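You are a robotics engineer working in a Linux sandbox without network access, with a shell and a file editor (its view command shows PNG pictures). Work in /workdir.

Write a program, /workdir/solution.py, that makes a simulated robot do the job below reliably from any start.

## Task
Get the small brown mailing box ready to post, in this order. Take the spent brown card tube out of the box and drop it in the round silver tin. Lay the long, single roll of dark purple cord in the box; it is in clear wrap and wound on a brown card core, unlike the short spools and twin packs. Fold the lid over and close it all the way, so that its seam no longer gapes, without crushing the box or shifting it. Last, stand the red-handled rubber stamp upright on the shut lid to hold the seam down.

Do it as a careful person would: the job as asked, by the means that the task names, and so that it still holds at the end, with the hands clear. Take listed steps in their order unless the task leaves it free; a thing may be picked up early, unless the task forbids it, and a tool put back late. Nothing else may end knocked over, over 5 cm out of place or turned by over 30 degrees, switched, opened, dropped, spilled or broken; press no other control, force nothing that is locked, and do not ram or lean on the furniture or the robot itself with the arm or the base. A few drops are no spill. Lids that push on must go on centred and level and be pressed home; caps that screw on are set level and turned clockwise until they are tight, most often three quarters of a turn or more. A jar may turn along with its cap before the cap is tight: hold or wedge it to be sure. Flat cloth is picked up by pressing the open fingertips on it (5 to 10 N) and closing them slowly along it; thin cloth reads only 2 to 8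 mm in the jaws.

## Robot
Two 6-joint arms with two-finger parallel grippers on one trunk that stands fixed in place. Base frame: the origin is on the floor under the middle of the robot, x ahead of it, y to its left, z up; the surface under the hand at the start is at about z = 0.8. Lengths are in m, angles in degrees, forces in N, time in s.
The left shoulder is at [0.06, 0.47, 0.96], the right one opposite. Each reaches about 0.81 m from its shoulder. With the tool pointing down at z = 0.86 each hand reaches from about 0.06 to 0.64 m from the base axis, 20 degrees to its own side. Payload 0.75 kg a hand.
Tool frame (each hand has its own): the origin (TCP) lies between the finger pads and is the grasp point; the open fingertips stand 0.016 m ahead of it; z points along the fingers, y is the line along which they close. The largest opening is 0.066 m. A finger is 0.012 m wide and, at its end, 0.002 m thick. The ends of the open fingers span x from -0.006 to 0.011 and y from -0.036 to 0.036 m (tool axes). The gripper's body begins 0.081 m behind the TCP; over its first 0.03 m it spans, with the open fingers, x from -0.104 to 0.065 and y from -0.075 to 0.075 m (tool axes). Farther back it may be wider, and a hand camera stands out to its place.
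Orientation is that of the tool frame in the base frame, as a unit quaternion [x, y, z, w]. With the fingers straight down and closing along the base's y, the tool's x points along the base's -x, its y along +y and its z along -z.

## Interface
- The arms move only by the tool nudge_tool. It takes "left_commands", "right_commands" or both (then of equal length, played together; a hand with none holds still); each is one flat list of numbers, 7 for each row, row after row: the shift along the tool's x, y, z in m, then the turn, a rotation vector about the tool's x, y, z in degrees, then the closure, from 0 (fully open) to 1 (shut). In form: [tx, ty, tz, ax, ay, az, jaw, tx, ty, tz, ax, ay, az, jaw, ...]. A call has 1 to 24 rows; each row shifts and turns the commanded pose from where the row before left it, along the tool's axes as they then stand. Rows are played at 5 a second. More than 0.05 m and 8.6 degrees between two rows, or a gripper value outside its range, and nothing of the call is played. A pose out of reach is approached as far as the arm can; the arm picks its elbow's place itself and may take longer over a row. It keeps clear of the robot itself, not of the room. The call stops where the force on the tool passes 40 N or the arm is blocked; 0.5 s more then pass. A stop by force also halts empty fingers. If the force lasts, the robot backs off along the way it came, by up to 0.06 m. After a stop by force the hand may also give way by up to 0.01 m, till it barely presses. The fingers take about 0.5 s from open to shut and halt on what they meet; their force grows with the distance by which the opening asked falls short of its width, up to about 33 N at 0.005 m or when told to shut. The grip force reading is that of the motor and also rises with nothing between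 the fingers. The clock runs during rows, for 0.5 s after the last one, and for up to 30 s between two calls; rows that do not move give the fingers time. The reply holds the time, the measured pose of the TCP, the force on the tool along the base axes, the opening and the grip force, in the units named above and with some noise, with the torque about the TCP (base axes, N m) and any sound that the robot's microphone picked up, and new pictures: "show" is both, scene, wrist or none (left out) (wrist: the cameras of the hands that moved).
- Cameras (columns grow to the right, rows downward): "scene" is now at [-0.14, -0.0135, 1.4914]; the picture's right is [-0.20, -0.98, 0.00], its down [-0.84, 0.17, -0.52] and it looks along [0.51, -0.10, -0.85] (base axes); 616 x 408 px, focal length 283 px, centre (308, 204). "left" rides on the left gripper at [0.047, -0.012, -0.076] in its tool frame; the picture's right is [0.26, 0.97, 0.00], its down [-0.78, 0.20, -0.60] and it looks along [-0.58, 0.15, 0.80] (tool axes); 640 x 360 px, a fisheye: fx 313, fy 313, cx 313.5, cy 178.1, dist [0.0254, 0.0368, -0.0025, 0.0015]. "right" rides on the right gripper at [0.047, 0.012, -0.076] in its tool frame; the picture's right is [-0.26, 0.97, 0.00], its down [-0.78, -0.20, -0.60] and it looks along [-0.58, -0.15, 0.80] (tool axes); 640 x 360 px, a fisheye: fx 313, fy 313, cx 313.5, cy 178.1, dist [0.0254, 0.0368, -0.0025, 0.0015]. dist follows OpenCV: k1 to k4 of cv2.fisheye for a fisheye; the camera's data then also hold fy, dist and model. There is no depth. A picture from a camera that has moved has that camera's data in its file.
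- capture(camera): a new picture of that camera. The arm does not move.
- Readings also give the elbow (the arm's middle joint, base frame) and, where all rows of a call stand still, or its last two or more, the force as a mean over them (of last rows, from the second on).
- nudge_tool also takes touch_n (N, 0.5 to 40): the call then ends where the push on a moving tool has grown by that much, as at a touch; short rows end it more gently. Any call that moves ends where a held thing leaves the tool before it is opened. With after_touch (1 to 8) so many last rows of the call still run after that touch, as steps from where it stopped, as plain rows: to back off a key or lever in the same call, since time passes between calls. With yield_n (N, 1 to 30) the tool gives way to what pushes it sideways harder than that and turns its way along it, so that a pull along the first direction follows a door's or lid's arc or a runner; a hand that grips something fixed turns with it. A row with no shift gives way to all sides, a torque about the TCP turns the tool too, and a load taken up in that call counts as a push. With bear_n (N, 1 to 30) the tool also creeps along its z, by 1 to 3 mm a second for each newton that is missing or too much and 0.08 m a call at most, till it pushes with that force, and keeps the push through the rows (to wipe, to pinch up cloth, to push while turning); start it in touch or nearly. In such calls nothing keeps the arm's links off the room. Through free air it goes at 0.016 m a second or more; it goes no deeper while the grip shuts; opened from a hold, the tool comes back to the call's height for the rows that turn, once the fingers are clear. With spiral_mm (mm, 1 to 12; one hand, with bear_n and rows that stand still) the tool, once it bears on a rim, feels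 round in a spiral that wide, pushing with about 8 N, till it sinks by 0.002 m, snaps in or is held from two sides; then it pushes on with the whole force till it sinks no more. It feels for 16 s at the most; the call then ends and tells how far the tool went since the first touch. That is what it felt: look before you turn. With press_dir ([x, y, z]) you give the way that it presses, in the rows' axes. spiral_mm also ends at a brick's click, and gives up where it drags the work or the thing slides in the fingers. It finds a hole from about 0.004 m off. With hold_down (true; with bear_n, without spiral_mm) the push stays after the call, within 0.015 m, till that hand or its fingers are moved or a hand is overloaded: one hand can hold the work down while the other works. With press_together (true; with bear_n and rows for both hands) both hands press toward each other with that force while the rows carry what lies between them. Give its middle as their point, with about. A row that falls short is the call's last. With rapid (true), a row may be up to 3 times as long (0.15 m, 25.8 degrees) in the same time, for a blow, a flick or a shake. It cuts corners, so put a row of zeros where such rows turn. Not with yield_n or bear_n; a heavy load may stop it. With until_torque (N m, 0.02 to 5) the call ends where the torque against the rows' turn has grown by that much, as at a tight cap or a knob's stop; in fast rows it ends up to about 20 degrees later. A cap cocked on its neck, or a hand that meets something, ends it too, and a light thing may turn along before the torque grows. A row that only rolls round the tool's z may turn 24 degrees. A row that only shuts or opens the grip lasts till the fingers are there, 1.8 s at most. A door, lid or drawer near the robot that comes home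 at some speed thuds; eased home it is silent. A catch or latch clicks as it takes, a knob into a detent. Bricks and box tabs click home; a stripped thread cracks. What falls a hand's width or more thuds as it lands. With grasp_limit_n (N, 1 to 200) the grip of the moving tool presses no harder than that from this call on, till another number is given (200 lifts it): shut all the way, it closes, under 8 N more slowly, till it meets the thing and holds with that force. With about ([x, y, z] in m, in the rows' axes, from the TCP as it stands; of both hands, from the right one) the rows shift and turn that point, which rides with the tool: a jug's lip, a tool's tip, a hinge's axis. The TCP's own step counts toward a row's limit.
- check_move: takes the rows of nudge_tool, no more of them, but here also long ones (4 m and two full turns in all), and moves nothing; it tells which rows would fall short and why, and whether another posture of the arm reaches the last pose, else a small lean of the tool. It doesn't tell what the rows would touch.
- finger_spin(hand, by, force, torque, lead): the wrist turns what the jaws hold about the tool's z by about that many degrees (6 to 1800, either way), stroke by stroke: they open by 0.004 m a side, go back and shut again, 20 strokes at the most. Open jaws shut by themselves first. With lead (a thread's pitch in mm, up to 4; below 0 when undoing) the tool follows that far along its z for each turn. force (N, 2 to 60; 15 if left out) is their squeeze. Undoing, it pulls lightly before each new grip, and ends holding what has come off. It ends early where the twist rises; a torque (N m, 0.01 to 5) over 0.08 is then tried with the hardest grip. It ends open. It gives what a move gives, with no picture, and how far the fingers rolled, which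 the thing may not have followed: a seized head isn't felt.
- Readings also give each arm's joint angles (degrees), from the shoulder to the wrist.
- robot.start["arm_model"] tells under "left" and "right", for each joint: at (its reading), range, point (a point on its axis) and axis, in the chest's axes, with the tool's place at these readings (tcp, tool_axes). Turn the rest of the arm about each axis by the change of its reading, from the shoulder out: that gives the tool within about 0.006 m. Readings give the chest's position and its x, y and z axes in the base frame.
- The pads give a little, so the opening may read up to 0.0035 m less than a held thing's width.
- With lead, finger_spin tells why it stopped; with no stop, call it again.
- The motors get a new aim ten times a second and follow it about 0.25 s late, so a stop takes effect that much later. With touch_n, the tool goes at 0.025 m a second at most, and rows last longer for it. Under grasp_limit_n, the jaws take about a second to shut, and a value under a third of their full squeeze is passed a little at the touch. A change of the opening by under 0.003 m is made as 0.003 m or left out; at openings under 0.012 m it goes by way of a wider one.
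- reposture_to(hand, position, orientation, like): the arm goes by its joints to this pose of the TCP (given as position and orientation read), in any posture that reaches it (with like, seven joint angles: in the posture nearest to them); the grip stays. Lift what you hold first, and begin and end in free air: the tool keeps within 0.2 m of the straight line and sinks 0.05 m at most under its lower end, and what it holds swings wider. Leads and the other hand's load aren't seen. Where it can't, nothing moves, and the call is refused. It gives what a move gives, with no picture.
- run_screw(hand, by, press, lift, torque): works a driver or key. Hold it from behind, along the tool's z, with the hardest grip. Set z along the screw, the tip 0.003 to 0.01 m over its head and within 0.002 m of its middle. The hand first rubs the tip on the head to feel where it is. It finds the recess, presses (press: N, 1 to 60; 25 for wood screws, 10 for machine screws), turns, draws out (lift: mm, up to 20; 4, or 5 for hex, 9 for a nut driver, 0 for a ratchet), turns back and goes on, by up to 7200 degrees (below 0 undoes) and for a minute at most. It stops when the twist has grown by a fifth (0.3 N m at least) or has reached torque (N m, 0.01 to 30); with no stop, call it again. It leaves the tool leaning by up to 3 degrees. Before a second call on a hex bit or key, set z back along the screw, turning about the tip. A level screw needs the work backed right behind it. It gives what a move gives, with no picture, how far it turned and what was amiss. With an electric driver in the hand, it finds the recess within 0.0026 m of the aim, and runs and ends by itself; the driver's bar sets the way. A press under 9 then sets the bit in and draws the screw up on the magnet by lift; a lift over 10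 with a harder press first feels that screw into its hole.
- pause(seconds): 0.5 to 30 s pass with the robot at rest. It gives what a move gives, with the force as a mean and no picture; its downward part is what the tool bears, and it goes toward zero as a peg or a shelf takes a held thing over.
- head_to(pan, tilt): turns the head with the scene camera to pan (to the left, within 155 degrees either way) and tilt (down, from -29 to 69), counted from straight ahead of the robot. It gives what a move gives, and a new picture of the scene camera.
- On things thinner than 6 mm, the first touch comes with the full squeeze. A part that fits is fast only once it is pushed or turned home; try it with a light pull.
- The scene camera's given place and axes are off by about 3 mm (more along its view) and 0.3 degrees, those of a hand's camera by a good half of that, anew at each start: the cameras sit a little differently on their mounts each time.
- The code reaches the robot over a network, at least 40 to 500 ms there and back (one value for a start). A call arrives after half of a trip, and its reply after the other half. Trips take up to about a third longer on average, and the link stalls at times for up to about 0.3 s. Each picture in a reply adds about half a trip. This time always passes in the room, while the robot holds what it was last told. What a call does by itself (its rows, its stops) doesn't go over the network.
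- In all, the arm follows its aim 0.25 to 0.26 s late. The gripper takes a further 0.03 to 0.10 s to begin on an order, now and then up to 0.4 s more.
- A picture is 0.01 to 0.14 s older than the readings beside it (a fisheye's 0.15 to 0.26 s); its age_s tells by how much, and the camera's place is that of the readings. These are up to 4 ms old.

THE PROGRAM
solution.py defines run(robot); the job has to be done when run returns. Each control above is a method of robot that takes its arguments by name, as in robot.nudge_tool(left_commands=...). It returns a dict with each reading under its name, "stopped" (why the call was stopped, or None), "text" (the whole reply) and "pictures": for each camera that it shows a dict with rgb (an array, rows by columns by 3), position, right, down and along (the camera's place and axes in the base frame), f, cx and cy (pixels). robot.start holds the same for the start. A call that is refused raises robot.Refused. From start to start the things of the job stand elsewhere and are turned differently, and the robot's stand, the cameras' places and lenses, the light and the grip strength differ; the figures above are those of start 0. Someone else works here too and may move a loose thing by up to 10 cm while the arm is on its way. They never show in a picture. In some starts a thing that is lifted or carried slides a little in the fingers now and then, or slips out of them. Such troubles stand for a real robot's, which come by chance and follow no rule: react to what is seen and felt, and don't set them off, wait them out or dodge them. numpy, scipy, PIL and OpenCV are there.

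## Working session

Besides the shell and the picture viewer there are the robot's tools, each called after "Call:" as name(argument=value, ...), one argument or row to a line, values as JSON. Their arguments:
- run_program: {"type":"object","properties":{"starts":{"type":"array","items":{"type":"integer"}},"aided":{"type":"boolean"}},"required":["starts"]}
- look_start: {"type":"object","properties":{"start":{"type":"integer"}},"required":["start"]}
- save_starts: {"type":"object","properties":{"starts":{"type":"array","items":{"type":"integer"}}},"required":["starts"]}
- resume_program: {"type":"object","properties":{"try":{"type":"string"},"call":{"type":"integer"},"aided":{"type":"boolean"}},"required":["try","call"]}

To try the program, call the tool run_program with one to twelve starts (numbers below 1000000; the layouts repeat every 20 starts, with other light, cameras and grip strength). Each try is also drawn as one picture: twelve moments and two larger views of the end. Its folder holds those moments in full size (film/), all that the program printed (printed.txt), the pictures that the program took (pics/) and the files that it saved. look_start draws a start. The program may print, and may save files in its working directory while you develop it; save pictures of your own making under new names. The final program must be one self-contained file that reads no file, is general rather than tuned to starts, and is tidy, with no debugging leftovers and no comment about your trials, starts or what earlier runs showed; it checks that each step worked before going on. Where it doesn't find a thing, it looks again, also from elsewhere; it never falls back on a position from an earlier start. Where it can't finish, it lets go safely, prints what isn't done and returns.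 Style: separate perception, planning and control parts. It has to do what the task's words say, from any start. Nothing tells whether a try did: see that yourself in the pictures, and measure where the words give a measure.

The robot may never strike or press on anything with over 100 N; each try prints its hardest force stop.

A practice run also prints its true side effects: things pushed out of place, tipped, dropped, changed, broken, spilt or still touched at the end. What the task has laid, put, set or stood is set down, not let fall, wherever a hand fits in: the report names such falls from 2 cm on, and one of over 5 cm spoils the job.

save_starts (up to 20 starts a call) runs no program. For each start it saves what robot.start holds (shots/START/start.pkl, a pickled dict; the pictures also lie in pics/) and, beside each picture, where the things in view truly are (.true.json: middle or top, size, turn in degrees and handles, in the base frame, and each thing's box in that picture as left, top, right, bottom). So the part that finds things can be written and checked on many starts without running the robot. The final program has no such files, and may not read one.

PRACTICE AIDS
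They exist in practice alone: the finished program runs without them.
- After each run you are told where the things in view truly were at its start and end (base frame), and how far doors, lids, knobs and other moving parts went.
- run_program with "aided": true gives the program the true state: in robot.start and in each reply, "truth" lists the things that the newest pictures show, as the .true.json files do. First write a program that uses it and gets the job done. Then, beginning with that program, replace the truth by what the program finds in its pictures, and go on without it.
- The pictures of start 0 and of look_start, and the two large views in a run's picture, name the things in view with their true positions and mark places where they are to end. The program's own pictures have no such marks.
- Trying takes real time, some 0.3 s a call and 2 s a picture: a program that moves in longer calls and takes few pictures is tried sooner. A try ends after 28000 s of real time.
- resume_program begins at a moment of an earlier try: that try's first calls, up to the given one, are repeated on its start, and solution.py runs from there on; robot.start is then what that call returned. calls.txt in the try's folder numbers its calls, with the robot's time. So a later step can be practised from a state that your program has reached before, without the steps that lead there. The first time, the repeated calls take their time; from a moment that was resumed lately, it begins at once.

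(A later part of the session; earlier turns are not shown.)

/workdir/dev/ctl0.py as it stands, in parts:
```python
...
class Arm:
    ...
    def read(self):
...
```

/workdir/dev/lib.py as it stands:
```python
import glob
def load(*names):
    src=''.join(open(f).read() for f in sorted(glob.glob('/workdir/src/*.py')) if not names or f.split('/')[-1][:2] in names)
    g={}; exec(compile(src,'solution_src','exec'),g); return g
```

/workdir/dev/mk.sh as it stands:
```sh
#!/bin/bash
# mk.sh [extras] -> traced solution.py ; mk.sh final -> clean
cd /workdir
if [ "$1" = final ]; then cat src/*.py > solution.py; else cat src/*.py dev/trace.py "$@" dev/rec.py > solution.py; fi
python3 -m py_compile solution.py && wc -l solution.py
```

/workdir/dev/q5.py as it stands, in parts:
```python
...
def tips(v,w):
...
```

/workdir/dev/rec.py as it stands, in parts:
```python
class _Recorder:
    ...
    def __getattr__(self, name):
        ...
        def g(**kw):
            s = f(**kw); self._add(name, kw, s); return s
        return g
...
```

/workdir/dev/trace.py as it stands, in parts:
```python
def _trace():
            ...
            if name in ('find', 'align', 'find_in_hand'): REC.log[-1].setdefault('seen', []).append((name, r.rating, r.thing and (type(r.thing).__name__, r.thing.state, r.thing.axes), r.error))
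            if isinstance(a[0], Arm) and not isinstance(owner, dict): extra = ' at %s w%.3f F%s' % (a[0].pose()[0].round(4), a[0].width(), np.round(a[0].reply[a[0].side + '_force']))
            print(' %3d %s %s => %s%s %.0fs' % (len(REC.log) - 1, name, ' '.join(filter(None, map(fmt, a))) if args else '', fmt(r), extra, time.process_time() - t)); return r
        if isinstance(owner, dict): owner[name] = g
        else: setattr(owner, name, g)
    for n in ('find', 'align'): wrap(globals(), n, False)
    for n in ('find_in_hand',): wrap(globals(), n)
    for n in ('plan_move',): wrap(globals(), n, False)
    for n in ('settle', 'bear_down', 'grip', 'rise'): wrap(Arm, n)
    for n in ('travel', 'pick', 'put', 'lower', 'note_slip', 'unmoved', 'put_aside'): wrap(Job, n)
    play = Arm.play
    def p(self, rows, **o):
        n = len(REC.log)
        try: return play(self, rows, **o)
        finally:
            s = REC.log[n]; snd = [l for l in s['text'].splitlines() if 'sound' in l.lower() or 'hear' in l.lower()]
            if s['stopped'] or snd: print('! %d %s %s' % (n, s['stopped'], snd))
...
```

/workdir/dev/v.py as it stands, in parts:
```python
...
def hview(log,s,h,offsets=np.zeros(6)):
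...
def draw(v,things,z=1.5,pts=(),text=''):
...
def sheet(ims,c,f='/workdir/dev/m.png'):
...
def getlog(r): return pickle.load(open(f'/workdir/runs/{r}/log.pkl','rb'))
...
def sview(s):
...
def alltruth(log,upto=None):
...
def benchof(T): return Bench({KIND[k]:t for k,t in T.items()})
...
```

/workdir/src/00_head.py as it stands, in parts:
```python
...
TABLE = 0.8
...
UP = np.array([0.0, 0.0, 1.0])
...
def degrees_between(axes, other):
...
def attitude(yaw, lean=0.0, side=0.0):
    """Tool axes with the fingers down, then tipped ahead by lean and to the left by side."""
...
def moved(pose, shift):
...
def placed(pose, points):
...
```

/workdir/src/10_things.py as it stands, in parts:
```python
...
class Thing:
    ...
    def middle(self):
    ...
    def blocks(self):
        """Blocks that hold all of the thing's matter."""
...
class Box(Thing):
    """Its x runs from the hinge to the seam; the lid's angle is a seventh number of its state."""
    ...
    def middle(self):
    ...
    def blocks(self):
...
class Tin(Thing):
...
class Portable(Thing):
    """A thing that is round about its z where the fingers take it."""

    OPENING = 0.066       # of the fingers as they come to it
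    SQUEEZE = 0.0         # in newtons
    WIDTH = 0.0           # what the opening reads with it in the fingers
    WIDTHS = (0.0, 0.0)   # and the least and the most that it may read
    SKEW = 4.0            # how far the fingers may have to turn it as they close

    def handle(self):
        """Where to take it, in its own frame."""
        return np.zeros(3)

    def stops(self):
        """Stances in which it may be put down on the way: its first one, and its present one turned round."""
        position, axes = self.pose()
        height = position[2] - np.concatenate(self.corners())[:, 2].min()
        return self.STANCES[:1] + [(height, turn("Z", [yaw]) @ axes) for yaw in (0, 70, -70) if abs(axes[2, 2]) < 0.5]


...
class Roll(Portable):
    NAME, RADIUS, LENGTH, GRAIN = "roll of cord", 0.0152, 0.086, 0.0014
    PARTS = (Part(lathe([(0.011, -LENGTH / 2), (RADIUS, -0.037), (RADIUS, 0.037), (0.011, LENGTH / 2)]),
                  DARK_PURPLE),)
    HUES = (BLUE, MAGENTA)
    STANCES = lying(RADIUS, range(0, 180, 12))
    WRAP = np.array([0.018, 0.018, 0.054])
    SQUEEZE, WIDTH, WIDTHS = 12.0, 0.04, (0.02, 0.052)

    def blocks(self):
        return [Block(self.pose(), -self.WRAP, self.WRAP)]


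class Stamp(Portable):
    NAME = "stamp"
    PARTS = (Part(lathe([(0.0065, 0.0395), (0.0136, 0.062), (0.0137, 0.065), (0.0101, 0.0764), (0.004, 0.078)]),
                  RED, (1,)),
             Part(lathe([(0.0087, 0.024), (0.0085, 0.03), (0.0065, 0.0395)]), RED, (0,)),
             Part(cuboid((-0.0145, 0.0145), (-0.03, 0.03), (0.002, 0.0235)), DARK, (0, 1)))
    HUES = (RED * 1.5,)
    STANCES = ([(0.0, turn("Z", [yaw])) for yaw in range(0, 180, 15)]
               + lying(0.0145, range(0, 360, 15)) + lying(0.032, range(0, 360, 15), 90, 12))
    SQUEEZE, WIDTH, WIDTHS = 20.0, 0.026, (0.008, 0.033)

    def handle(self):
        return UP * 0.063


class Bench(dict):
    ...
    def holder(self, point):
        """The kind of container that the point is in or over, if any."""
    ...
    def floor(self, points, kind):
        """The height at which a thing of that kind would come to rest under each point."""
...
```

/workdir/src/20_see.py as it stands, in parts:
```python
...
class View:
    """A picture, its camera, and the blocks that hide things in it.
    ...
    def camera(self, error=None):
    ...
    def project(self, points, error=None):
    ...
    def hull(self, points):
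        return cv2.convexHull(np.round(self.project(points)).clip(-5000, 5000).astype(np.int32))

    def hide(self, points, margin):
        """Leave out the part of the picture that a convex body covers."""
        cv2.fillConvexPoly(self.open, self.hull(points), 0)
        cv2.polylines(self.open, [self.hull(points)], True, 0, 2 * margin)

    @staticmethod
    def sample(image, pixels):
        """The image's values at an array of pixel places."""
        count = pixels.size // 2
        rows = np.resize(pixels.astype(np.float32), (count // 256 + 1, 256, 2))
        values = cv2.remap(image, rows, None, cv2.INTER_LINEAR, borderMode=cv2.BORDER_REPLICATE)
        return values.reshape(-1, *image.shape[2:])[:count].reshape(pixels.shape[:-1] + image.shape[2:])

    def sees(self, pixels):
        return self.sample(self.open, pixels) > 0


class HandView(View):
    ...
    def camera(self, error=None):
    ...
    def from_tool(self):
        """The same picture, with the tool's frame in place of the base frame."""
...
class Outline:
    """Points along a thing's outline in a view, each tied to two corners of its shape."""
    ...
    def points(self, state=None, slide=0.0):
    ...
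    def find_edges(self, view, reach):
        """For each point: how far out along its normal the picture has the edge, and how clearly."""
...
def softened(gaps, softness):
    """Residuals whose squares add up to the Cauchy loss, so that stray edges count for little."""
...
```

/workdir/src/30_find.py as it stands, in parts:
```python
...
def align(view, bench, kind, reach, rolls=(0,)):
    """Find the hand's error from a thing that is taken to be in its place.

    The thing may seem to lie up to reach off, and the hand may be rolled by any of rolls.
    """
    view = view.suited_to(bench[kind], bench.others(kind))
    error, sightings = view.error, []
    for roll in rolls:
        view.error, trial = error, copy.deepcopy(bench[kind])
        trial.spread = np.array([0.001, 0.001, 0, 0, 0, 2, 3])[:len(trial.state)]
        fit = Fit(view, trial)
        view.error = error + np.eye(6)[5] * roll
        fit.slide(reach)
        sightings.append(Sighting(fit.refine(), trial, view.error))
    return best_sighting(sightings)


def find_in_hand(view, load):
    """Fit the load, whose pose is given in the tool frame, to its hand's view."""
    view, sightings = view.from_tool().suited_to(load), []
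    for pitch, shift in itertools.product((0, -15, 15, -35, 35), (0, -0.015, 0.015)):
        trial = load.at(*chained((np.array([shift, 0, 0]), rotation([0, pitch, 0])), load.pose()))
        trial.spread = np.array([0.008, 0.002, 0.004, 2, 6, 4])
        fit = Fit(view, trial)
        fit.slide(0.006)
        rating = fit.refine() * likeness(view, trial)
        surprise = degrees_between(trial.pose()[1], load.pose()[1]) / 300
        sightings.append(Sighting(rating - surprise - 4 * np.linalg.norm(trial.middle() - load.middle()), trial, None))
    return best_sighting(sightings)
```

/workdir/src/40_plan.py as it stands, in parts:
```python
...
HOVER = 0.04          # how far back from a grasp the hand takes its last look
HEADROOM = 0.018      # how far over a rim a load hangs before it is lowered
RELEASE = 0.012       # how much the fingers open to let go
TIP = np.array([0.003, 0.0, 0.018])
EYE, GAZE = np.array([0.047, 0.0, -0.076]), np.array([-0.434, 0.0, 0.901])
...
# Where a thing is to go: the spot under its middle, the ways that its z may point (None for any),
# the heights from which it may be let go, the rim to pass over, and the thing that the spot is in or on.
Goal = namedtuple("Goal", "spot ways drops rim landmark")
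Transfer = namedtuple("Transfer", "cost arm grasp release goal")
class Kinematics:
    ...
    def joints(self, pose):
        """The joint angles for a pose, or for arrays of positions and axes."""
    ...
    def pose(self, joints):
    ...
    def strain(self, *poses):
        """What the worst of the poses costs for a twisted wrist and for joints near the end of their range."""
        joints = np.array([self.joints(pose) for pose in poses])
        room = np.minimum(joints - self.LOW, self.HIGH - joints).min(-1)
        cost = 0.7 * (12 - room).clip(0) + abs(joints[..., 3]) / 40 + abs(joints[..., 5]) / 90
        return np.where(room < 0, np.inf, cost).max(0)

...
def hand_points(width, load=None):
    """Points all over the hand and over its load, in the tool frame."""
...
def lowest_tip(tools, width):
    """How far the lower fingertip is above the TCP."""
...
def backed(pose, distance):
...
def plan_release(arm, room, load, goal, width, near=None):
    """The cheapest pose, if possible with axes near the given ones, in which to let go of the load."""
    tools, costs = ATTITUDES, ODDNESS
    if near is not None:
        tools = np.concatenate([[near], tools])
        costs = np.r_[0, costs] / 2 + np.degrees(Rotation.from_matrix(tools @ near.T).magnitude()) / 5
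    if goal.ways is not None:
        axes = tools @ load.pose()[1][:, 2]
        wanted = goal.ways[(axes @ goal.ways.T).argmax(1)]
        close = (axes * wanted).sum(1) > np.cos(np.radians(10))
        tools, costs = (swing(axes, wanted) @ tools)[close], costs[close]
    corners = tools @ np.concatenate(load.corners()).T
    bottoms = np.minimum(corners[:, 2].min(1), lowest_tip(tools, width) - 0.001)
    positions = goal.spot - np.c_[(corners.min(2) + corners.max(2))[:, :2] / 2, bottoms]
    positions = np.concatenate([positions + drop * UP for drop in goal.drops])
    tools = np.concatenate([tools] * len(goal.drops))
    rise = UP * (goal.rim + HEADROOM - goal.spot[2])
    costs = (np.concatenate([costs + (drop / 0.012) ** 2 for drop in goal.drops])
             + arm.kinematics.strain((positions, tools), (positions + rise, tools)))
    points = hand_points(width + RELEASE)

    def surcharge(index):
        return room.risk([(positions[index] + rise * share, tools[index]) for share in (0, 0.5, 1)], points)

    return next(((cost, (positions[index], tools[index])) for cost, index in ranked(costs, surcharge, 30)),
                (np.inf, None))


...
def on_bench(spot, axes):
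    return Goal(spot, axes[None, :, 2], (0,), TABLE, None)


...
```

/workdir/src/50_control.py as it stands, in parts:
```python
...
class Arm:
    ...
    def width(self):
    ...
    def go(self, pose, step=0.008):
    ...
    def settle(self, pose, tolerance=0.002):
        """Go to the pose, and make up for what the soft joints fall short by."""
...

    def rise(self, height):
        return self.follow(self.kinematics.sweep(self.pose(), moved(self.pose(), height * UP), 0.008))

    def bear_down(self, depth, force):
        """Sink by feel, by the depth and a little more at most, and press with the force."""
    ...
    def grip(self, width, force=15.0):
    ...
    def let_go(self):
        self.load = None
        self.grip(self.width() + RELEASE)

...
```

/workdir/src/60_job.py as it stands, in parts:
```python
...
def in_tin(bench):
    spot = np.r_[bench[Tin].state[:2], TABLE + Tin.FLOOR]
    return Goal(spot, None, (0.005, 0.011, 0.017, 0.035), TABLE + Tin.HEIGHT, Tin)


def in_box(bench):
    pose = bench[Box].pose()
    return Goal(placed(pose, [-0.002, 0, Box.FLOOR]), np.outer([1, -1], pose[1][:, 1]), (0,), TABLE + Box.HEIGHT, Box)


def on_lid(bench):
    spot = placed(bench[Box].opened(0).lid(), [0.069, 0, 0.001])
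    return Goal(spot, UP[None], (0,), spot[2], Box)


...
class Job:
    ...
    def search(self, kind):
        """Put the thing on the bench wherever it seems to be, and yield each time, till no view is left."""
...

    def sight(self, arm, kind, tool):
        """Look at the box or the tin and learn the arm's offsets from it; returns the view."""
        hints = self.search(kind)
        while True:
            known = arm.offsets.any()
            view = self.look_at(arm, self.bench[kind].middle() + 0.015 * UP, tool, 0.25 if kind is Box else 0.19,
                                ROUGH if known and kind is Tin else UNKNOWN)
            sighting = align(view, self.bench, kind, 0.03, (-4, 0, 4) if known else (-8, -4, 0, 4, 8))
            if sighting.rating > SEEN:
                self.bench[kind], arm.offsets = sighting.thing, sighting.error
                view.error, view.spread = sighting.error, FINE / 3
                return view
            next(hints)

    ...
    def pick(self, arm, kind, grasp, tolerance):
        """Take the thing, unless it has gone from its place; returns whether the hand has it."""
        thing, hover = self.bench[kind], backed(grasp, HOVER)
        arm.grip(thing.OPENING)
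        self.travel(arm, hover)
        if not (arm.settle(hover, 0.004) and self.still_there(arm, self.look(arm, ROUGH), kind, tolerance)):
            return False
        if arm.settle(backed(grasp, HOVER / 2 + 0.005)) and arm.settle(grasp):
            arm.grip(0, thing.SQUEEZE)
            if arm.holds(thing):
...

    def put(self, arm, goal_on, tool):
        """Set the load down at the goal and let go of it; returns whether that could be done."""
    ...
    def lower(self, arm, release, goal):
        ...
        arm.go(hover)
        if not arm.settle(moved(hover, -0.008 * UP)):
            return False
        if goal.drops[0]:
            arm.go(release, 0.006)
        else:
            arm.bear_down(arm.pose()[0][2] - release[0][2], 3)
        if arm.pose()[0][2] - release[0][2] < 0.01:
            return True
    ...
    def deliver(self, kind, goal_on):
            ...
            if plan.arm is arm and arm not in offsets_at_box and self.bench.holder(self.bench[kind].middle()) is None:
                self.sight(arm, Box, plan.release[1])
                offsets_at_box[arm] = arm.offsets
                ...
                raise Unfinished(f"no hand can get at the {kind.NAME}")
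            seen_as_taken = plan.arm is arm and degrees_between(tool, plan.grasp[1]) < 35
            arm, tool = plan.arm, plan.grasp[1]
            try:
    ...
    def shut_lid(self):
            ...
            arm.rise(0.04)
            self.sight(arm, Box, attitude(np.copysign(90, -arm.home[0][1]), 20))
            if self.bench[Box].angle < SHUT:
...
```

```bash
cd /workdir; python3 - <<'E'
def sub(f,*pairs):
    s=open(f).read()
    for a,b in pairs:
        assert s.count(a)==1,(f,a,s.count(a))
        s=s.replace(a,b)
    open(f,'w').write(s)
open('dev/ed.py','w').write('''def sub(f,*pairs):
    f='/workdir/src/'+[x for x in __import__('os').listdir('/workdir/src') if x.startswith(f)][0] if len(f)==2 else f
    s=open(f).read()
    for a,b in pairs:
        assert s.count(a)==1,(f,a,s.count(a))
        s=s.replace(a,b)
    open(f,'w').write(s)
''')
sub('src/10_things.py',
('''    SKEW = 4.0            # how far the fingers may have to turn it as they close
''','''    SLACK = 0.012         # how much the fingers open to let go of it
    SKEW = 4.0            # how far the fingers may have to turn it as they close
    PITCHES = (0, -15, 15, -35, 35)   # turns in the fingers that are tried when it is looked at there
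'''),
('''    SQUEEZE, WIDTH, WIDTHS = 12.0, 0.04, (0.02, 0.052)
''','''    SQUEEZE, WIDTH, WIDTHS, SLACK, PITCHES = 12.0, 0.042, (0.02, 0.052), 0.008, (0,)
'''),
('''    SQUEEZE, WIDTH, WIDTHS = 20.0, 0.026, (0.008, 0.033)
''','''    SQUEEZE, WIDTH, WIDTHS, SLACK = 20.0, 0.026, (0.008, 0.033), 0.032
'''))
sub('src/30_find.py',
("[0.001, 0.001, 0, 0, 0, 2, 3]","[0.001, 0.001, 0, 0, 0, 2, 8]"),
("itertools.product((0, -15, 15, -35, 35), ","itertools.product(load.PITCHES, "),
("[0.008, 0.002, 0.004, 2, 6, 4]","[0.008, 0.002, 0.004, 2, 1 + max(load.PITCHES) / 7, 4]"))
sub('src/40_plan.py',
("HEADROOM = 0.018 ","HEADROOM = 0.026 "),
("RELEASE = 0.012       # how much the fingers open to let go\n",""),
('''# the heights from which it may be let go, the rim to pass over, and the thing that the spot is in or on.
Goal = namedtuple("Goal", "spot ways drops rim landmark")''','''# the shifts from there at which it may be let go, the rim to pass over, and the thing that the spot is in or on.
Goal = namedtuple("Goal", "spot ways shifts rim landmark")'''),
("abs(joints[..., 5]) / 90","abs(joints[..., 5]) / 45"),
('''    positions = np.concatenate([positions + drop * UP for drop in goal.drops])
    tools = np.concatenate([tools] * len(goal.drops))''','''    positions = np.concatenate([positions + shift for shift in goal.shifts])
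    tools = np.concatenate([tools] * len(goal.shifts))'''),
("[costs + (drop / 0.012) ** 2 for drop in goal.drops]","[costs + shift @ shift / 0.012 ** 2 for shift in goal.shifts]"),
("hand_points(width + RELEASE)","hand_points(width + load.SLACK)"),
("Goal(spot, axes[None, :, 2], (0,), TABLE, None)","Goal(spot, axes[None, :, 2], np.zeros((1, 3)), TABLE, None)"))
sub('src/50_control.py',
('''        self.load = None
        self.grip(self.width() + RELEASE)''','''        slack, self.load = self.load.SLACK, None
        self.grip(self.width() + slack)'''),
('''    def rise(self, height):''','''    def feel_floor(self, floor):
        """Sink till a fingertip touches the floor, and correct the offsets by that; returns whether it did."""
        def gap():
            return self.pose()[0][2] + lowest_tip(self.pose()[1], self.width()) - floor

        self.bear_down(gap() + 0.012, 3)
        if gap() > 0.016:
            return False
        self.offsets = self.offsets + self.kinematics.joints(moved(self.pose(), -gap() * UP)) - self.joints()
        return True

    def rise(self, height):'''))
sub('src/60_job.py',
("Goal(spot, None, (0.005, 0.011, 0.017, 0.035), TABLE + Tin.HEIGHT, Tin)","Goal(spot, None, np.outer([0.005, 0.011, 0.017, 0.035], UP), TABLE + Tin.HEIGHT, Tin)"),
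('''    return Goal(placed(pose, [-0.002, 0, Box.FLOOR]), np.outer([1, -1], pose[1][:, 1]), (0,), TABLE + Box.HEIGHT, Box)''',
'''    return Goal(placed(pose, Box.FLOOR * UP), np.outer([1, -1], pose[1][:, 1]),
                np.outer(np.arange(-0.01, 0.005, 0.002), pose[1][:, 0]), TABLE + Box.HEIGHT, Box)'''),
("Goal(spot, UP[None], (0,), spot[2], Box)","Goal(spot, UP[None], np.zeros((1, 3)), spot[2], Box)"),
('''        hints = self.search(kind)
        while True:
            known''','''        hints = self.search(kind)
        while True:
            if kind is Box:
                x, y, _ = self.bench[Box].pose()[1][:, 1] * -arm.home[0][1]
                tool = attitude(np.degrees(np.arctan2(y, x)), 20)
            known'''),
("def sight(self, arm, kind, tool):","def sight(self, arm, kind, tool=None):"),
("self.sight(arm, Box, plan.release[1])","self.sight(arm, Box)"),
("self.sight(arm, Box, attitude(np.copysign(90, -arm.home[0][1]), 20))","self.sight(arm, Box)"),
('''        if arm.settle(backed(grasp, HOVER / 2 + 0.005)) and arm.settle(grasp):
''','''        if self.close_in(arm, grasp, self.bench.floor(thing.middle(), kind)):
'''),
('''    def put(self, arm, goal_on, tool):''','''    @staticmethod
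    def close_in(arm, grasp, floor):
        """Bring the open fingers to the grasp; where that is low, they feel for the floor first."""
        if not arm.settle(backed(grasp, HOVER / 2 + 0.005)):
            return False
        if grasp[0][2] + lowest_tip(grasp[1], arm.width()) > floor + 0.014:
            return arm.settle(grasp)
        return arm.go(moved(grasp, 0.008 * UP)) and arm.feel_floor(floor) and arm.go(grasp)

    def put(self, arm, goal_on, tool):'''),
("-0.008 * UP)):","-0.006 * UP)):"),
('''        if goal.drops[0]:
''','''        if goal.shifts[0, 2] > 0:
'''),
('''            arm.bear_down(arm.pose()[0][2] - release[0][2], 3)
        if arm.pose()[0][2] - release[0][2] < 0.01:''','''            arm.bear_down(arm.pose()[0][2] - release[0][2] + 0.008, 3)
        if arm.pose()[0][2] - release[0][2] < 0.022:'''),
('''            seen_as_taken = plan.arm is arm and degrees_between(tool, plan.grasp[1]) < 35
''','''            seen_as_taken = plan.arm is arm and (self.bench.holder(self.bench[kind].middle())
                                                 or degrees_between(tool, plan.grasp[1]) < 35)
'''))
sub('dev/rec.py',("            s = f(**kw);","            assert len(self.log) < 230, 'too many calls'\n            s = f(**kw);"))
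sub('dev/trace.py',("'settle', 'bear_down', 'grip', 'rise'","'settle', 'bear_down', 'grip', 'rise', 'feel_floor', 'go'"))
E
cd dev; timeout 500 python3 -u p1.py
```

```text
0 0.00 7.2 r <120,26,0> -> <30,10,0> | 13.5 l <0,10,0> -> <-88,11,-8> | l<-60,18,0> | 0.6 r <45,18,0> -> <60,18,0> 6s
1 0.00 7.2 r <120,26,0> -> <45,2,0> | 13.4 l <0,10,0> -> <-88,11,-8> | r<60,18,0> | 0.6 r <45,18,0> -> <60,18,0> 9s
2 0.00 7.1 r <120,26,0> -> <45,2,0> | 13.4 l <0,10,0> -> <-88,11,-8> | r<60,18,0> | 0.3 r <30,18,0> -> <60,18,0> 6s
3 0.00 7.2 r <120,26,0> -> <30,10,0> | 13.5 l <0,10,0> -> <-88,11,-8> | l<-60,18,0> | 0.3 r <30,18,0> -> <60,18,0> 6s
4 0.00 7.0 r <120,26,0> -> <30,10,0> | 13.4 l <0,10,0> -> <-88,11,-8> | r<60,18,0> | 0.7 r <30,18,0> -> <60,18,0> 5s
5 0.10 10.9 l <-105,18,-8> -> <-75,34,0> | 9.1 l <0,2,0> -> <-89,3,-16> | l<-60,18,0> | 7.0 l <-75,42,0> -> <-75,42,0> 4s
6 0.00 7.2 r <120,26,0> -> <45,10,0> | 13.5 l <0,10,0> -> <-88,11,-8> | l<-60,18,0> | 0.4 r <45,18,0> -> <60,18,0> 6s
7 0.00 7.2 r <120,26,0> -> <30,10,0> | 13.4 l <0,10,0> -> <-88,11,-8> | r<60,18,0> | 0.4 r <30,18,0> -> <60,18,0> 5s
8 0.10 12.6 r <105,42,0> -> <45,10,0> | 9.1 l <0,2,0> -> <-89,3,-16> | l<-60,18,0> | 10.9 l <-75,50,0> -> <45,50,0> 4s
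9 0.10 12.4 r <105,42,0> -> <45,10,0> | 9.1 l <0,2,0> -> <-89,3,-16> | l<-60,18,0> | 2.3 l <-75,34,0> -> <-45,34,0> 3s
10 missing
11 0.00 7.1 r <120,26,0> -> <45,10,0> | 13.5 l <0,10,0> -> <-88,11,-8> | r<60,18,0> | 0.4 r <45,18,0> -> <60,18,0> 8s
12 0.00 7.1 r <120,26,0> -> <30,18,0> | 13.5 l <0,10,0> -> <-88,11,-8> | l<-60,18,0> | 0.3 r <45,18,0> -> <60,18,0> 6s
13 0.00 7.1 r <120,26,0> -> <30,18,0> | 13.5 l <0,10,0> -> <-88,11,-8> | r<60,18,0> | 0.7 r <15,18,0> -> <60,18,0> 6s
14 0.00 7.1 r <120,26,0> -> <30,10,0> | 13.4 l <0,10,0> -> <-88,11,-8> | r<60,18,0> | 0.3 r <15,18,0> -> <60,18,0> 5s
15 0.05 10.2 r <120,42,-8> -> <60,18,0> | 9.4 l <0,2,0> -> <-89,3,-16> | l<-60,18,0> | 2.9 r <60,26,0> -> <60,26,0> 7s
16 0.00 7.2 r <120,26,0> -> <30,10,0> | 13.5 l <0,10,0> -> <-88,11,-8> | l<-60,18,0> | 0.3 r <45,18,0> -> <60,18,0> 5s
17 missing
18 missing
19 0.05 10.2 r <120,42,-8> -> <60,18,0> | 9.4 l <0,2,0> -> <-89,3,-16> | l<-60,18,0> | 3.1 r <45,26,0> -> <60,26,0> 10s
```

```bash
cd /workdir; bash dev/mk.sh
```

```text
1503 solution.py
```

Call:
run_program(
  starts=[1,8],
  aided=true,
)

```text
start 1: the program ran to its end; ended at 311 s after 127 calls; force stops 0; side effects: none; picture: runs/013_start1/film.png
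truly, at the start (base frame, m): spent card core middle [0.39, 0.0, 0.825], turned -90.0 degrees; scrap tin top [0.327, -0.153, 0.804], turned 58.0 degrees; wrapped purple cone middle [0.444, 0.176, 0.815], turned -90.0 degrees; mailing box top [0.39, 0.0, 0.804], turned 90.0 degrees; mailing box lid middle [0.318, 0.0, 0.901], turned to 110.0 degrees (shut 0.0, open 115.0); rubber stamp middle [0.267, -0.297, 0.839], turned 113.0 degrees; mailing box top top [0.314, 0.0, 0.905], turned 90.0 degrees; scrap tin middle [0.327, -0.153, 0.825], turned 58.0 degrees; kraft mailing box middle [0.39, 0.0, 0.821], turned 90.0 degrees; bench scale tare button middle [0.544, -0.255, 0.819], slid to -0.0 (shut 0.0, open 0.002); whale-fall blue cord spool middle [0.603, 0.089, 0.922], turned -90.0 degrees; prussian blue cord spool middle [0.603, 0.118, 0.922], turned -90.0 degrees; jade blue cord spool middle [0.603, 0.059, 0.922], turned -90.0 degrees; iceland blue cord spool middle [0.603, 0.148, 0.922], turned -90.0 degrees; navy twin pack middle [0.562, -0.06, 0.814], turned -93.0 degrees; kraft sample tray middle [0.62, 0.08, 0.944], turned -90.0 degrees
truly, at the end (base frame, m): spent card core middle [0.321, -0.157, 0.825], turned -168.0 degrees; scrap tin top [0.327, -0.153, 0.804], turned 58.0 degrees; wrapped purple cone middle [0.396, -0.013, 0.819], turned 178.0 degrees; mailing box top [0.394, -0.001, 0.804], turned 90.0 degrees; mailing box lid middle [0.403, -0.002, 0.842], turned to -0.0 degrees (shut 0.0, open 115.0); rubber stamp middle [0.414, 0.002, 0.883], turned 128.0 degrees; mailing box top top [0.409, -0.002, 0.844], turned 90.0 degrees; sponge middle [0.32, -0.6, 0.816]; spray bottle trigger middle [0.388, -0.807, 1.025], turned to -0.0 degrees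 (shut 0.0, open 20.0); empty bobbin middle [0.535, 0.545, 0.822], turned 110.0 degrees; scrap tin middle [0.327, -0.153, 0.825], turned 58.0 degrees; wrapped ivory spool middle [0.554, 0.443, 0.814], turned 46.0 degrees; wrapped coral spool middle [0.538, 0.336, 0.814], turned 72.0 degrees; wrapped lilac spool middle [0.527, 0.291, 0.814], turned 174.0 degrees; red cord sample sachet middle [0.55, -0.565, 0.801], turned -86.0 degrees; blue cord cone middle [0.605, 0.5, 0.862], turned -90.0 degrees
truly, parts that move: mailing box lid turns from 0 (shut) to 115 (open) degrees: 110 at the start, -0 to 115 on the way, -0 at the end; bench scale tare button slides from 0 (shut) to 2 (open) mm: -0 at the start, -0 to -0 on the way, -0 at the end; spray bottle trigger turns from 0 (shut) to 20 (open) degrees: -0 at the start, -0 to -0 on the way, -0 at the end
! 100 None ['heard: thud']
The box is ready to post.

start 8: the program ran to its end; ended at 278 s after 104 calls; force stops 0; side effects: none; picture: runs/013_start8/film.png
truly, at the start (base frame, m): spent card core middle [0.39, 0.1, 0.825], turned -90.0 degrees; scrap tin top [0.444, -0.169, 0.804], turned 177.0 degrees; wrapped purple cone middle [0.444, 0.276, 0.815], turned -90.0 degrees; mailing box top [0.39, 0.1, 0.804], turned 90.0 degrees; mailing box lid middle [0.318, 0.1, 0.901], turned to 110.0 degrees (shut 0.0, open 115.0); rubber stamp middle [0.266, -0.222, 0.839], turned 49.0 degrees; mailing box top top [0.314, 0.1, 0.905], turned 90.0 degrees; scrap tin middle [0.444, -0.169, 0.825], turned 177.0 degrees; kraft mailing box middle [0.39, 0.1, 0.821], turned 90.0 degrees; whale-fall blue cord spool middle [0.603, 0.189, 0.922], turned -90.0 degrees; jade blue cord spool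 middle [0.603, 0.159, 0.922], turned -90.0 degrees; prussian blue cord spool middle [0.603, 0.218, 0.922], turned -90.0 degrees; iceland blue cord spool middle [0.603, 0.248, 0.922], turned -90.0 degrees; moonlight blue cord spool middle [0.632, 0.188, 0.956], turned -90.0 degrees; kraft sample tray middle [0.62, 0.18, 0.944], turned -90.0 degrees; wave blue cord spool middle [0.632, 0.218, 0.956], turned -90.0 degrees
truly, at the end (base frame, m): spent card core middle [0.446, -0.161, 0.815], turned 138.0 degrees; mailing box top [0.393, 0.098, 0.804], turned 90.0 degrees; mailing box lid middle [0.402, 0.098, 0.842], turned to -0.0 degrees (shut 0.0, open 115.0); rubber stamp middle [0.404, 0.093, 0.883], turned 153.0 degrees; mailing box top top [0.408, 0.098, 0.844], turned 90.0 degrees; sponge middle [0.32, -0.5, 0.816]; spray bottle trigger middle [0.388, -0.707, 1.025], turned to -0.0 degrees (shut 0.0, open 20.0); spray bottle middle [0.42, -0.725, 0.935], turned -30.0 degrees; wrapped lilac spool middle [0.527, 0.391, 0.814], turned 174.0 degrees; wrapped coral spool middle [0.538, 0.436, 0.814], turned 72.0 degrees; red cord sample sachet middle [0.55, -0.465, 0.801], turned -86.0 degrees; green cord sample sachet middle [0.54, -0.545, 0.801], turned -96.0 degrees; wrapped ivory spool middle [0.554, 0.543, 0.814], turned 46.0 degrees; blossom twin pack middle [0.585, 0.489, 0.814], turned -52.0 degrees; scrap tin middle [0.444, -0.169, 0.825], turned 177.0 degrees; yellow cord sample sachet middle [0.55, -0.625, 0.801], turned -81.0 degrees
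truly, parts that move: mailing box lid turns from 0 (shut) to 115 (open) degrees: 110 at the start, -0 to 110.2 on the way, -0 at the end; bench scale tare button slides from 0 (shut) to 2 (open) mm: -0 at the start, -0 to -0 on the way, -0 at the end; spray bottle trigger turns from 0 (shut) to 20 (open) degrees: -0 at the start, -0 to -0 on the way, -0 at the end; sealer arm turns from 0 (shut) to 24 (open) degrees: -0 at the start, -0 to -0 on the way, -0 at the end
! 76 None ['heard: thud']
The box is ready to post.
```

```bash
cd /workdir; cat > dev/o.sh <<'E'
#!/bin/bash
# o.sh run [from [to]] : compact trace
awk -v a=${2:-0} -v b=${3:-9999} '{n=($1=="!")?$2:$1} (n+0>=a && n+0<=b) || n !~ /^[0-9]+$/' /workdir/runs/$1/out.txt | grep -v -E "^ *[0-9]+ (${SKIP:-go|grip . 0.066|XX}) " | sed -E 's/ +/ /g; s/=> None //; s/ 0s$//; s/\[ /[/g; s/ \]/]/g; s/0\.([0-9])/.\1/g; s/\. / /g; s/\.\]/]/g; s/left/L/g; s/right/R/g' | cut -c1-170
E
chmod +x dev/o.sh; dev/o.sh 013_start1 22
```

```text
 22 travel R ([.322 -.147 .917] <60,18,0>)
 23 find_in_hand Tube[.0077 -0 .0157] z[-.57 0 -.82] => S(.96 Tube[.0095 -.0002 .0206] z[-.53 -0 -.85]) 1s
 23 align => S(.72 Tin[.3204 -.1491 .8] z[0 -0 1]) d[-2 0 1] e[1 -.2 -.2 -0 .5 .9]
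 26 settle R ([.321 -.147 .916] <60,18,0>) => True at [.3212 -.1463 .9157] w.022 F[2 1 6]
 27 lower R ([.321 -.147 .861] <60,18,0>) => True
 28 grip R .034 at [.3196 -.1467 .8593] w.035 F[-1 0 1]
 29 rise R .086 => True at [.3201 -.1463 .9417] w.035 F[1 -1 -10]
 29 put R <60,18,0> => True 1s
 30 travel R ([.289 -.204 .92] <60,18,0>)
 31 grip R .066 at [.2896 -.2044 .9203] w.066 F[-2 -4 -1]
 32 align => S(.81 Tin[.3203 -.1491 .8] z[0 -0 1]) d[-0 1 0] e[1 -.2 -.2 .1 .4 1]
 32 find => S(.84 Tube[.3152 -.1521 .825] z[0 -0 1]) d[0 -0 0] e[1 -.2 -.2 .1 .4 .9] 1s
 33 travel R ([.22 -.45 1.05] <0,0,0>)
 34 travel L ([.383 .112 .955] <-89,20,0>)
 34 grip L .066 at [.3773 .1059 .9571] w.066 F[-9 10 -1]
 35 align => S(.81 Box[.3837 .0028] yaw .2 lid 106.5) d[-5 5 10] e[-.2 -1 -.7 1.2 2.8 -1.9] 1s
 36 travel L ([.376 .174 .903] <-1,10,0>)
 36 grip L .066 at [.3736 .1711 .8979] w.066 F[10 -10 -2]
 37 find => S(.79 Roll[.4586 .1774 .8151] z[1 .03 -0]) d[1 -0 1] e[-.3 -1.1 -.8 1.2 2.8 -1.9] 1s
 37 plan_move => T(16.0 L ([.457 .177 .826] <2,10,0>) -> ([.389 .005 .83] <-88,10,-8>) Box) 1s
 37 grip L .066 at [.3735 .1712 .8978] w.066 F[10 -10 -2]
 38 travel L ([.45 .177 .865] <2,10,0>)
 39 settle L ([.45 .177 .865] <2,10,0>) .004 => True at [.4484 .1774 .8643] w.066 F[-1 0 4]
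 40 align => S(.87 Roll[.4582 .1773 .8151] z[1 .05 -0]) d[10 2 5] e[.2 -1.2 -1.1 2.8 1.8 -1.6]
 40 pick L Roll ([.457 .177 .826] <2,10,0>) .007 => False
 41 travel L ([.407 .176 .903] <2,10,0>)
 41 grip L .066 at [.4073 .1759 .8975] w.066 F[12 -10 -4]
 42 find => S(.90 Roll[.4377 .1773 .8153] z[-1 -.02 -0]) d[-1 0 -1] e[-.2 -.9 -.7 1.1 2.9 -1.9] 1s
 42 plan_move => T(16.3 L ([.436 .177 .826] <1,10,0>) -> ([.389 .005 .83] <-88,10,-8>) Box) 1s
 42 grip L .066 at [.4064 .1762 .8972] w.066 F[13 -11 -4]
 43 travel L ([.429 .177 .866] <1,10,0>)
 44 settle L ([.429 .177 .866] <1,10,0>) .004 => True at [.4278 .1783 .8646] w.066 F[-4 3 2]
 45 align => S(.87 Roll[.4382 .1771 .8153] z[-1 -.02 -0]) d[-5 1 2] e[-.5 -1.5 -.6 .9 4.2 -1.9]
 48 settle L ([.431 .177 .851] <1,10,0>) => True at [.4326 .1753 .8532] w.066 F[-7 6 -2]
 50 bear_down L .027 3 at [.4346 .1784 .832] w.066 F[0 -1 9]
 50 feel_floor L .8 => True at [.4346 .1784 .8181] w.066 F[0 -1 9]
 52 grip L 0 12.000 at [.4361 .1779 .8225] w.044 F[-4 4 -0]
 53 rise L .025 => True at [.4338 .1798 .8354] w.044 F[-0 1 -9]
 53 pick L Roll ([.436 .177 .826] <1,10,0>) .008 => True
 54 travel L ([.38 .004 .89] <-87,9,-16>)
 55 find_in_hand Roll[-.0003 -0 .0073] z[.99 0 -.17] => S(.84 Roll[.0121 -.0067 .0068] z[.99 -.01 -.17])
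 55 align => S(.23 Box[.3839 .0028] yaw -1.0 lid 106.5) d[-5 -1 -3] e[-.5 -.7 -.5 .6 3.2 -2.2]
 56 find => S(.95 Box[.385 .0037] yaw .2 lid 111.4)
 56 unmoved Box => True
 57 travel L ([.385 -.008 .893] <-92,10,8>)
 58 find_in_hand Roll[.0121 -.0067 .0068] z[.99 -.01 -.17] => S(.99 Roll[.0122 -.0068 .0066] z[.98 .03 -.17])
 58 align => S(.09 Box[.384 .003] yaw .5 lid 106.5) d[-10 -5 -2] e[-.8 -.9 -.6 -.6 3.1 -2]
 59 find => S(.69 Box[.3831 .0032] yaw .4 lid 107.6)
 59 unmoved Box => True
 60 travel L ([.388 -.008 .891] <-87,10,-8>)
 61 find_in_hand Roll[.0122 -.0068 .0066] z[.98 .03 -.17] => S(.96 Roll[.0124 -.0065 .0062] z[.98 .03 -.17])
 61 align => S(.18 Box[.3839 .0028] yaw -.4 lid 106.5) d[-5 -1 -2] e[-.5 -.9 -.6 .5 3.3 -2.1]
 62 find => S(.96 Box[.3835 .0031] yaw -.1 lid 115.3)
 62 unmoved Box => True
 62 put L <-88,10,-8> => False 2s
 62 put L <-87,10,-7> => False
 63 travel L ([.468 .131 .849] <-82,10,0>)
 64 find_in_hand Roll[.0124 -.0065 .0062] z[.98 .03 -.17] => S(.99 Roll[.0128 -.006 .0063] z[.98 .03 -.17])
 66 settle L ([.467 .131 .844] <-82,10,0>) => True at [.4666 .13 .8431] w.043 F[2 -2 5]
 67 bear_down L .027 3 at [.4675 .1294 .8343] w.043 F[1 -1 8]
 67 lower L ([.467 .131 .824] <-82,10,0>) => True
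 68 grip L .051 at [.4675 .1294 .8344] w.051 F[-5 4 -2]
 69 rise L .040 => True at [.4639 .1313 .8572] w.051 F[-0 1 -8]
 69 put L <-87,10,-7> => True
 69 put_aside L 1s
 70 travel L ([.46 .179 .92] <-90,2,0>)
 71 grip L .066 at [.4579 .1787 .9138] w.066 F[0 -1 1]
 72 find => S(.84 Roll[.4624 .1396 .8154] z[-.12 .99 -0]) d[-0 1 -2] e[-.2 -.9 -.6 1.3 2.9 -1.9] 1s
 72 plan_move => T(16.4 L ([.462 .141 .826] <-83,10,0>) -> ([.389 .005 .83] <-88,10,-8>) Box) 1s
 72 grip L .066 at [.4579 .1787 .9138] w.066 F[0 0 0]
 73 travel L ([.461 .148 .866] <-83,10,0>)
 74 settle L ([.461 .148 .866] <-83,10,0>) .004 => True at [.4607 .1484 .8672] w.066 F[3 -2 6]
 75 align => S(.83 Roll[.4624 .1395 .8154] z[-.11 .99 -0]) d[-2 3 -5] e[-.2 -.6 -.5 1.3 3 -2.1]
 77 settle L ([.462 .146 .851] <-83,10,0>) => True at [.461 .1459 .8498] w.066 F[2 -1 4]
 79 bear_down L .028 3 at [.4607 .1412 .8248] w.066 F[-2 3 8]
 79 feel_floor L .8 => True at [.4607 .1412 .818] w.066 F[-2 3 8]
 81 grip L 0 12.000 at [.4617 .1414 .821] w.040 F[9 -7 -1]
 82 rise L .025 => True at [.4615 .144 .836] w.033 F[1 -2 -10]
 82 pick L Roll ([.462 .141 .826] <-83,10,0>) .009 => True
 83 travel L ([.388 .005 .889] <-88,10,-8>)
 84 find_in_hand Roll[-.0009 0 .0058] z[.98 -0 -.17] => S(.81 Roll[-.0001 -.0013 .0117] z[.98 0 -.18])
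 84 align => S(.19 Box[.3839 .0029] yaw -.3 lid 106.5) d[-7 -4 1] e[-.6 -1 -.7 -.1 3 -2]
 85 find => S(.76 Box[.3833 .003] yaw -.2 lid 96.5)
 85 unmoved Box => True
 88 settle L ([.391 .005 .888] <-88,10,-8>) => True at [.3911 .006 .8891] w.033 F[3 -2 6]
 89 lower L ([.391 .005 .83] <-88,10,-8>) => True
 90 grip L .034 at [.3916 .0012 .8367] w.033 F[-2 2 -0]
 91 rise L .078 => True at [.3905 .0012 .9016] w.033 F[0 0 -9]
 91 put L <-88,10,-8> => True 1s
 92 travel L ([.383 .112 .955] <-90,20,0>)
 93 grip L .066 at [.3808 .1122 .9554] w.066 F[14 -11 -0]
 94 align => S(.76 Box[.3839 .0026] yaw -1.9 lid 113.1) d[-2 3 1] e[-.4 -1.9 .3 1.7 2.5 -.9] 1s
 94 find => S(.89 Roll[.3803 .002 .8192] z[.05 1 0]) d[0 -0 0] e[-.4 -1.9 .3 1.7 2.4 -.9] 1s
 95 grip R 0 5 at [.2209 -.452 1.058] w.001 F[1 -0 1]
 96 travel L ([.22 .45 1.05] <0,0,0>)
 97 travel R ([.27 .004 .925] <60,18,0>)
! 100 None ['heard: thud']
 100 bear_down R .025 4 at [.4173 .0011 .8655] w.001 F[4 6 9]
 101 rise R .040 => True at [.4147 -.0021 .882] w.001 F[1 2 -8]
 102 travel R ([.38 -.106 .955] <88,20,0>)
 103 grip R .066 at [.3787 -.1101 .9534] w.066 F[9 8 -3]
 104 align => S(.97 Box[.3839 .0025] yaw -.7 lid -1.0) d[-2 1 -4] e[1.5 .1 -.2 -.4 .3 2.5]
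 105 travel R ([.383 -.106 .955] <89,20,0>)
 105 grip R .066 at [.3838 -.1065 .9592] w.066 F[-9 -6 -2]
 106 align => S(.97 Box[.3839 .0025] yaw -.3 lid -1.2) d[0 0 0] e[1.7 .1 -.2 -.9 .2 2.5]
 107 travel R ([.225 -.33 .928] <45,10,0>)
 107 grip R .066 at [.2259 -.332 .9306] w.066 F[10 8 2]
 108 find => S(.92 Stamp[.2631 -.2954 .7999] z[-0 0 1]) d[0 0 0] e[1.7 .1 -.2 -.8 .1 2.5] 4s
 108 plan_move => T(.5 R ([.263 -.295 .863] <45,18,0>) -> ([.401 .002 .905] <60,18,0>) Box)
 108 grip R .066 at [.2257 -.3322 .9304] w.066 F[10 7 2]
 109 travel R ([.254 -.304 .901] <45,18,0>)
 109 settle R ([.254 -.304 .901] <45,18,0>) .004 => True at [.2543 -.3039 .9003] w.066 F[0 -1 8]
 110 align => S(.88 Stamp[.2632 -.2952 .7999] z[-0 0 1]) d[1 -1 0] e[1.6 .1 -.1 -1.3 -.2 2.6]
 111 settle R ([.258 -.301 .887] <45,18,0>) => True at [.257 -.2993 .8872] w.066 F[1 -0 7]
 113 settle R ([.263 -.295 .863] <45,18,0>) => True at [.2628 -.2952 .8622] w.066 F[6 6 -6]
 114 grip R 0 2.000 at [.2626 -.2971 .8617] w.024 F[9 7 1]
 115 rise R .025 => True at [.2636 -.2978 .8877] w.024 F[0 1 -12]
 115 pick R Stamp ([.263 -.295 .863] <45,18,0>) .007 => True
 117 travel R ([.4 .001 .93] <60,17,0>)
 118 find_in_hand Stamp[.0169 -0 .0594] z[-.3 0 -.95] => S(.88 Stamp[.0148 .0011 .0588] z[-.26 -.02 -.97]) 1s
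 118 align => S(.75 Box[.3837 .0025] yaw -.0 lid -2.5) d[2 -1 -2] e[1.5 .3 -.1 -1 .1 2.7]
 120 settle R ([.401 .002 .923] <60,15,-1>) => True at [.4006 .0018 .9226] w.024 F[-12 -16 -1]
 121 bear_down R .028 3 at [.4043 .0072 .9027] w.023 F[4 4 9]
 121 lower R ([.401 .002 .903] <60,15,-1>) => True
 122 grip R .055 at [.4043 .0069 .9027] w.055 F[2 1 2]
 123 rise R .040 => True at [.4025 .0053 .9289] w.055 F[-7 -8 -7]
 123 put R <60,18,0> => True 1s
 124 travel R ([.383 -.106 .955] <90,20,0>)
 125 grip R .066 at [.3831 -.1082 .9447] w.066 F[3 1 2]
 126 align => S(.97 Box[.384 .0026] yaw .1 lid .7) d[-2 -0 5] e[1.6 -.4 0 -.9 .3 2]
 126 find => S(.99 Stamp[.4049 .0073 .8441] z[0 .01 1]) d[0 0 -0] e[1.6 -.4 0 -.9 .3 2] 5s
 127 travel R ([.22 -.45 1.05] <0,0,0>)
The box is ready to post.
```

```bash
cd /workdir/dev; cat > q6.py <<'E'
from v import *
exec(open('q5.py').read().split('for k in range(20)')[0])
def joint(v,things,reaches=(6,4,3,2,2)):
    w=View(v.picture); w.open=v.open; w.rgb=v.rgb; w.position,w.axes=v.camera(); f0=w.focal; x=np.zeros(7); sc=np.array([1,1,1,.003,.003,.003])
    for reach in reaches:
        O=[]
        for t in things:
            w.screens=[b for o in things if o is not t for b in o.blocks()]
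            o=Outline(w,t); off,cl=o.find_edges(w,reach); O.append((o,o.pixels+off[:,None]*o.normals,cl*(cl>.2)))
        def f(x):
            w.focal=f0*(1+x[6]/100); w.error=x[:6]*sc
            return np.concatenate([c*softened(((w.project(o.points())-tg)*o.normals).sum(1),reach/4) for o,tg,c in O])
        r=least_squares(f,x); x=r.x; f(x)
    w.screens=[]
    return w,x[6],np.linalg.inv(r.jac.T@r.jac)[6,6]**.5
for r in ('006_start0','006_start1','006_start2','006_start5'):
  log=getlog(r)
  for h in ('left','right'):
    v=hview(log,log[0],h); t=v.from_tool(); t.rgb=v.rgb; out=[]
    for i,s in enumerate(log):
      if i and h in s['pictures']:
        B=benchof(alltruth(log,i)); v=hview(log,s,h); d=np.linalg.norm(B[Box].middle()-v.camera()[0]); px=v.project(B[Box].middle())
        if not(0.17<d<.32 and 200<px[0]<440 and 30<px[1]<260): continue
        v.spread=np.array([1.2,1.2,1.5,2,2,3.]); S=align(v,B,Box,.03,(-8,-4,0,4,8)); v.error=S.error
        w,f,sf=joint(v,[B[k] for k in (Box,Tube,Tin,Stamp)]); out.append('%.1f(%.1f)'%(f,sf))
    print(r,h,'tipscale %.1f'%tips(t,.066)[0],' '.join(out),flush=True)
E
timeout 550 python3 q6.py
```

```text
006_start0 left tipscale 2.0 0.7(0.7) -0.4(0.6) -0.8(0.8) 2.1(0.7) 0.2(1.2) 7.8(2.0) 2.8(1.1) 8.6(2.4) 0.1(0.6)
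006_start0 right tipscale -2.9 -3.9(1.4) -2.7(1.3) -1.6(1.9) 0.2(1.4) -1.9(0.9) -3.8(1.1) 0.7(1.1) 3.2(3.1) -2.2(1.3)
006_start1 left tipscale -3.0 -0.2(1.1) -0.5(1.0) 0.5(1.5) -0.8(1.1) -2.4(1.3) -27.6(0.7) 1.7(1.1) 18.2(3.5) -0.1(1.0)
006_start1 right tipscale -0.6 -4.1(1.3) -2.1(1.5) -1.5(1.9) -3.1(1.1) -4.1(1.4) -17.2(0.8) -2.5(0.6) -0.1(1.6) -2.1(1.4)
006_start2 left tipscale -0.7 0.5(0.7) -0.2(0.7) -1.5(0.9) 0.6(0.7) -2.9(1.2) -26.2(0.7) 0.6(0.7) 9.9(1.6) -0.2(0.7)
006_start2 right tipscale -0.0 -2.6(1.5) -2.4(1.5) -0.6(2.0) 2.3(1.3) -4.8(1.4) -16.5(0.9) -0.3(0.9) -5.0(4.5) -1.9(1.3)
006_start5 left tipscale 1.0 0.4(0.6) 0.1(0.5) 0.3(0.7) 2.4(0.9) 1.0(1.5) -7.8(1.4) 2.8(1.1) 9.7(2.0) 0.2(0.5)
006_start5 right tipscale -0.6 -3.3(1.4) -1.8(1.2) 1.0(1.3) 1.3(1.2) -2.7(1.1) -2.5(1.2) 2.1(1.0) -1.9(1.2)
```

```bash
cd /workdir/dev; cat >> v.py <<'E'
def seen(log,i,k=0,z=1.5,extra=()):
    s=log[i]; nm,r,(kind,st,ax),e=s['seen'][k]; t=globals()[kind](); t.state,t.axes=st,ax
    h=[c for c in s['pictures']][0]
    v=sview(s) if h=='scene' else hview(log,s,h)
    if nm=='find_in_hand': rgb=v.rgb; v=v.from_tool(); v.rgb=rgb
    else: v.error=e
    return draw(v,[t,*extra],z,text='%d %s %.2f'%(i,nm,r))
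E
cat > q7.py <<'E'
from v import *
log=getlog('006_start1')
for i in (26,27,28,29,30,32,34):
    v=hview(log,log[i],'left'); v.spread=np.array([1.2,1.2,1.5,2,2,3.]); S=align(v,benchof(alltruth(log,i)),Box,.03,(-8,-4,0,4,8))
    print(i,round(S.rating,2),S.error.round(1),((v.tool(S.error)[0]-v.tool()[0])*1e3).round(1),v.tool()[0].round(3),round(S.thing.angle,1))
    if i==26: v.error=S.error; im=draw(v,[S.thing],1.5)
log=getlog('013_start1')
for i in (35,94):
    v=hview(log,log[i],'left'); v.spread=np.array([1.2,1.2,1.5,2,2,3.]); S=align(v,benchof(alltruth(log,i)),Box,.03,(-8,-4,0,4,8))
    print(i,round(S.rating,2),S.error.round(1),((v.tool(S.error)[0]-v.tool()[0])*1e3).round(1),v.tool()[0].round(3),round(S.thing.angle,1))
sheet([im,seen(log,35),seen(log,37),seen(log,42)],2)
E
python3 q7.py
```

```text
26 0.93 [ 0.6 -0.9  0.9 -0.4 -0.5  1.1] [1.3 4.4 2.9] [0.408 0.118 0.969] 110.4
27 0.92 [ 0.5 -0.7  0.8 -0.4 -0.2  0.9] [0.4 4.  2.4] [0.408 0.101 0.927] 110.1
28 0.92 [ 0.5 -0.4  0.6 -0.3  0.2  0.7] [0.1 4.1 1. ] [0.41  0.12  0.915] 110.1
29 0.82 [ 0.6 -0.6  0.5 -0.1 -0.1  0.6] [2.  4.2 2.9] [0.422 0.118 0.944] 107.3
30 0.97 [ 0.4 -0.7  0.7 -0.2 -0.2  0.6] [0.2 3.5 2.4] [0.39  0.131 0.947] 110.2
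32 0.93 [ 0.4 -0.4  0.2 -0.2  0.2  0.5] [0.7 2.7 2.8] [0.439 0.101 0.959] 109.5
34 0.93 [ 0.5 -0.7  0.8 -0.3 -0.3  0.9] [0.6 3.9 2.4] [0.409 0.102 0.924] 110.2
35 0.81 [-0.2 -0.4 -1.4  1.3  2.3 -2.1] [-0.2  2.2  8.9] [0.377 0.106 0.957] 106.9
94 0.84 [ 0.1 -0.8 -0.1  0.8  0.9 -0.7] [-0.1  3.5  6.3] [0.386 0.108 0.946] 113.7
```

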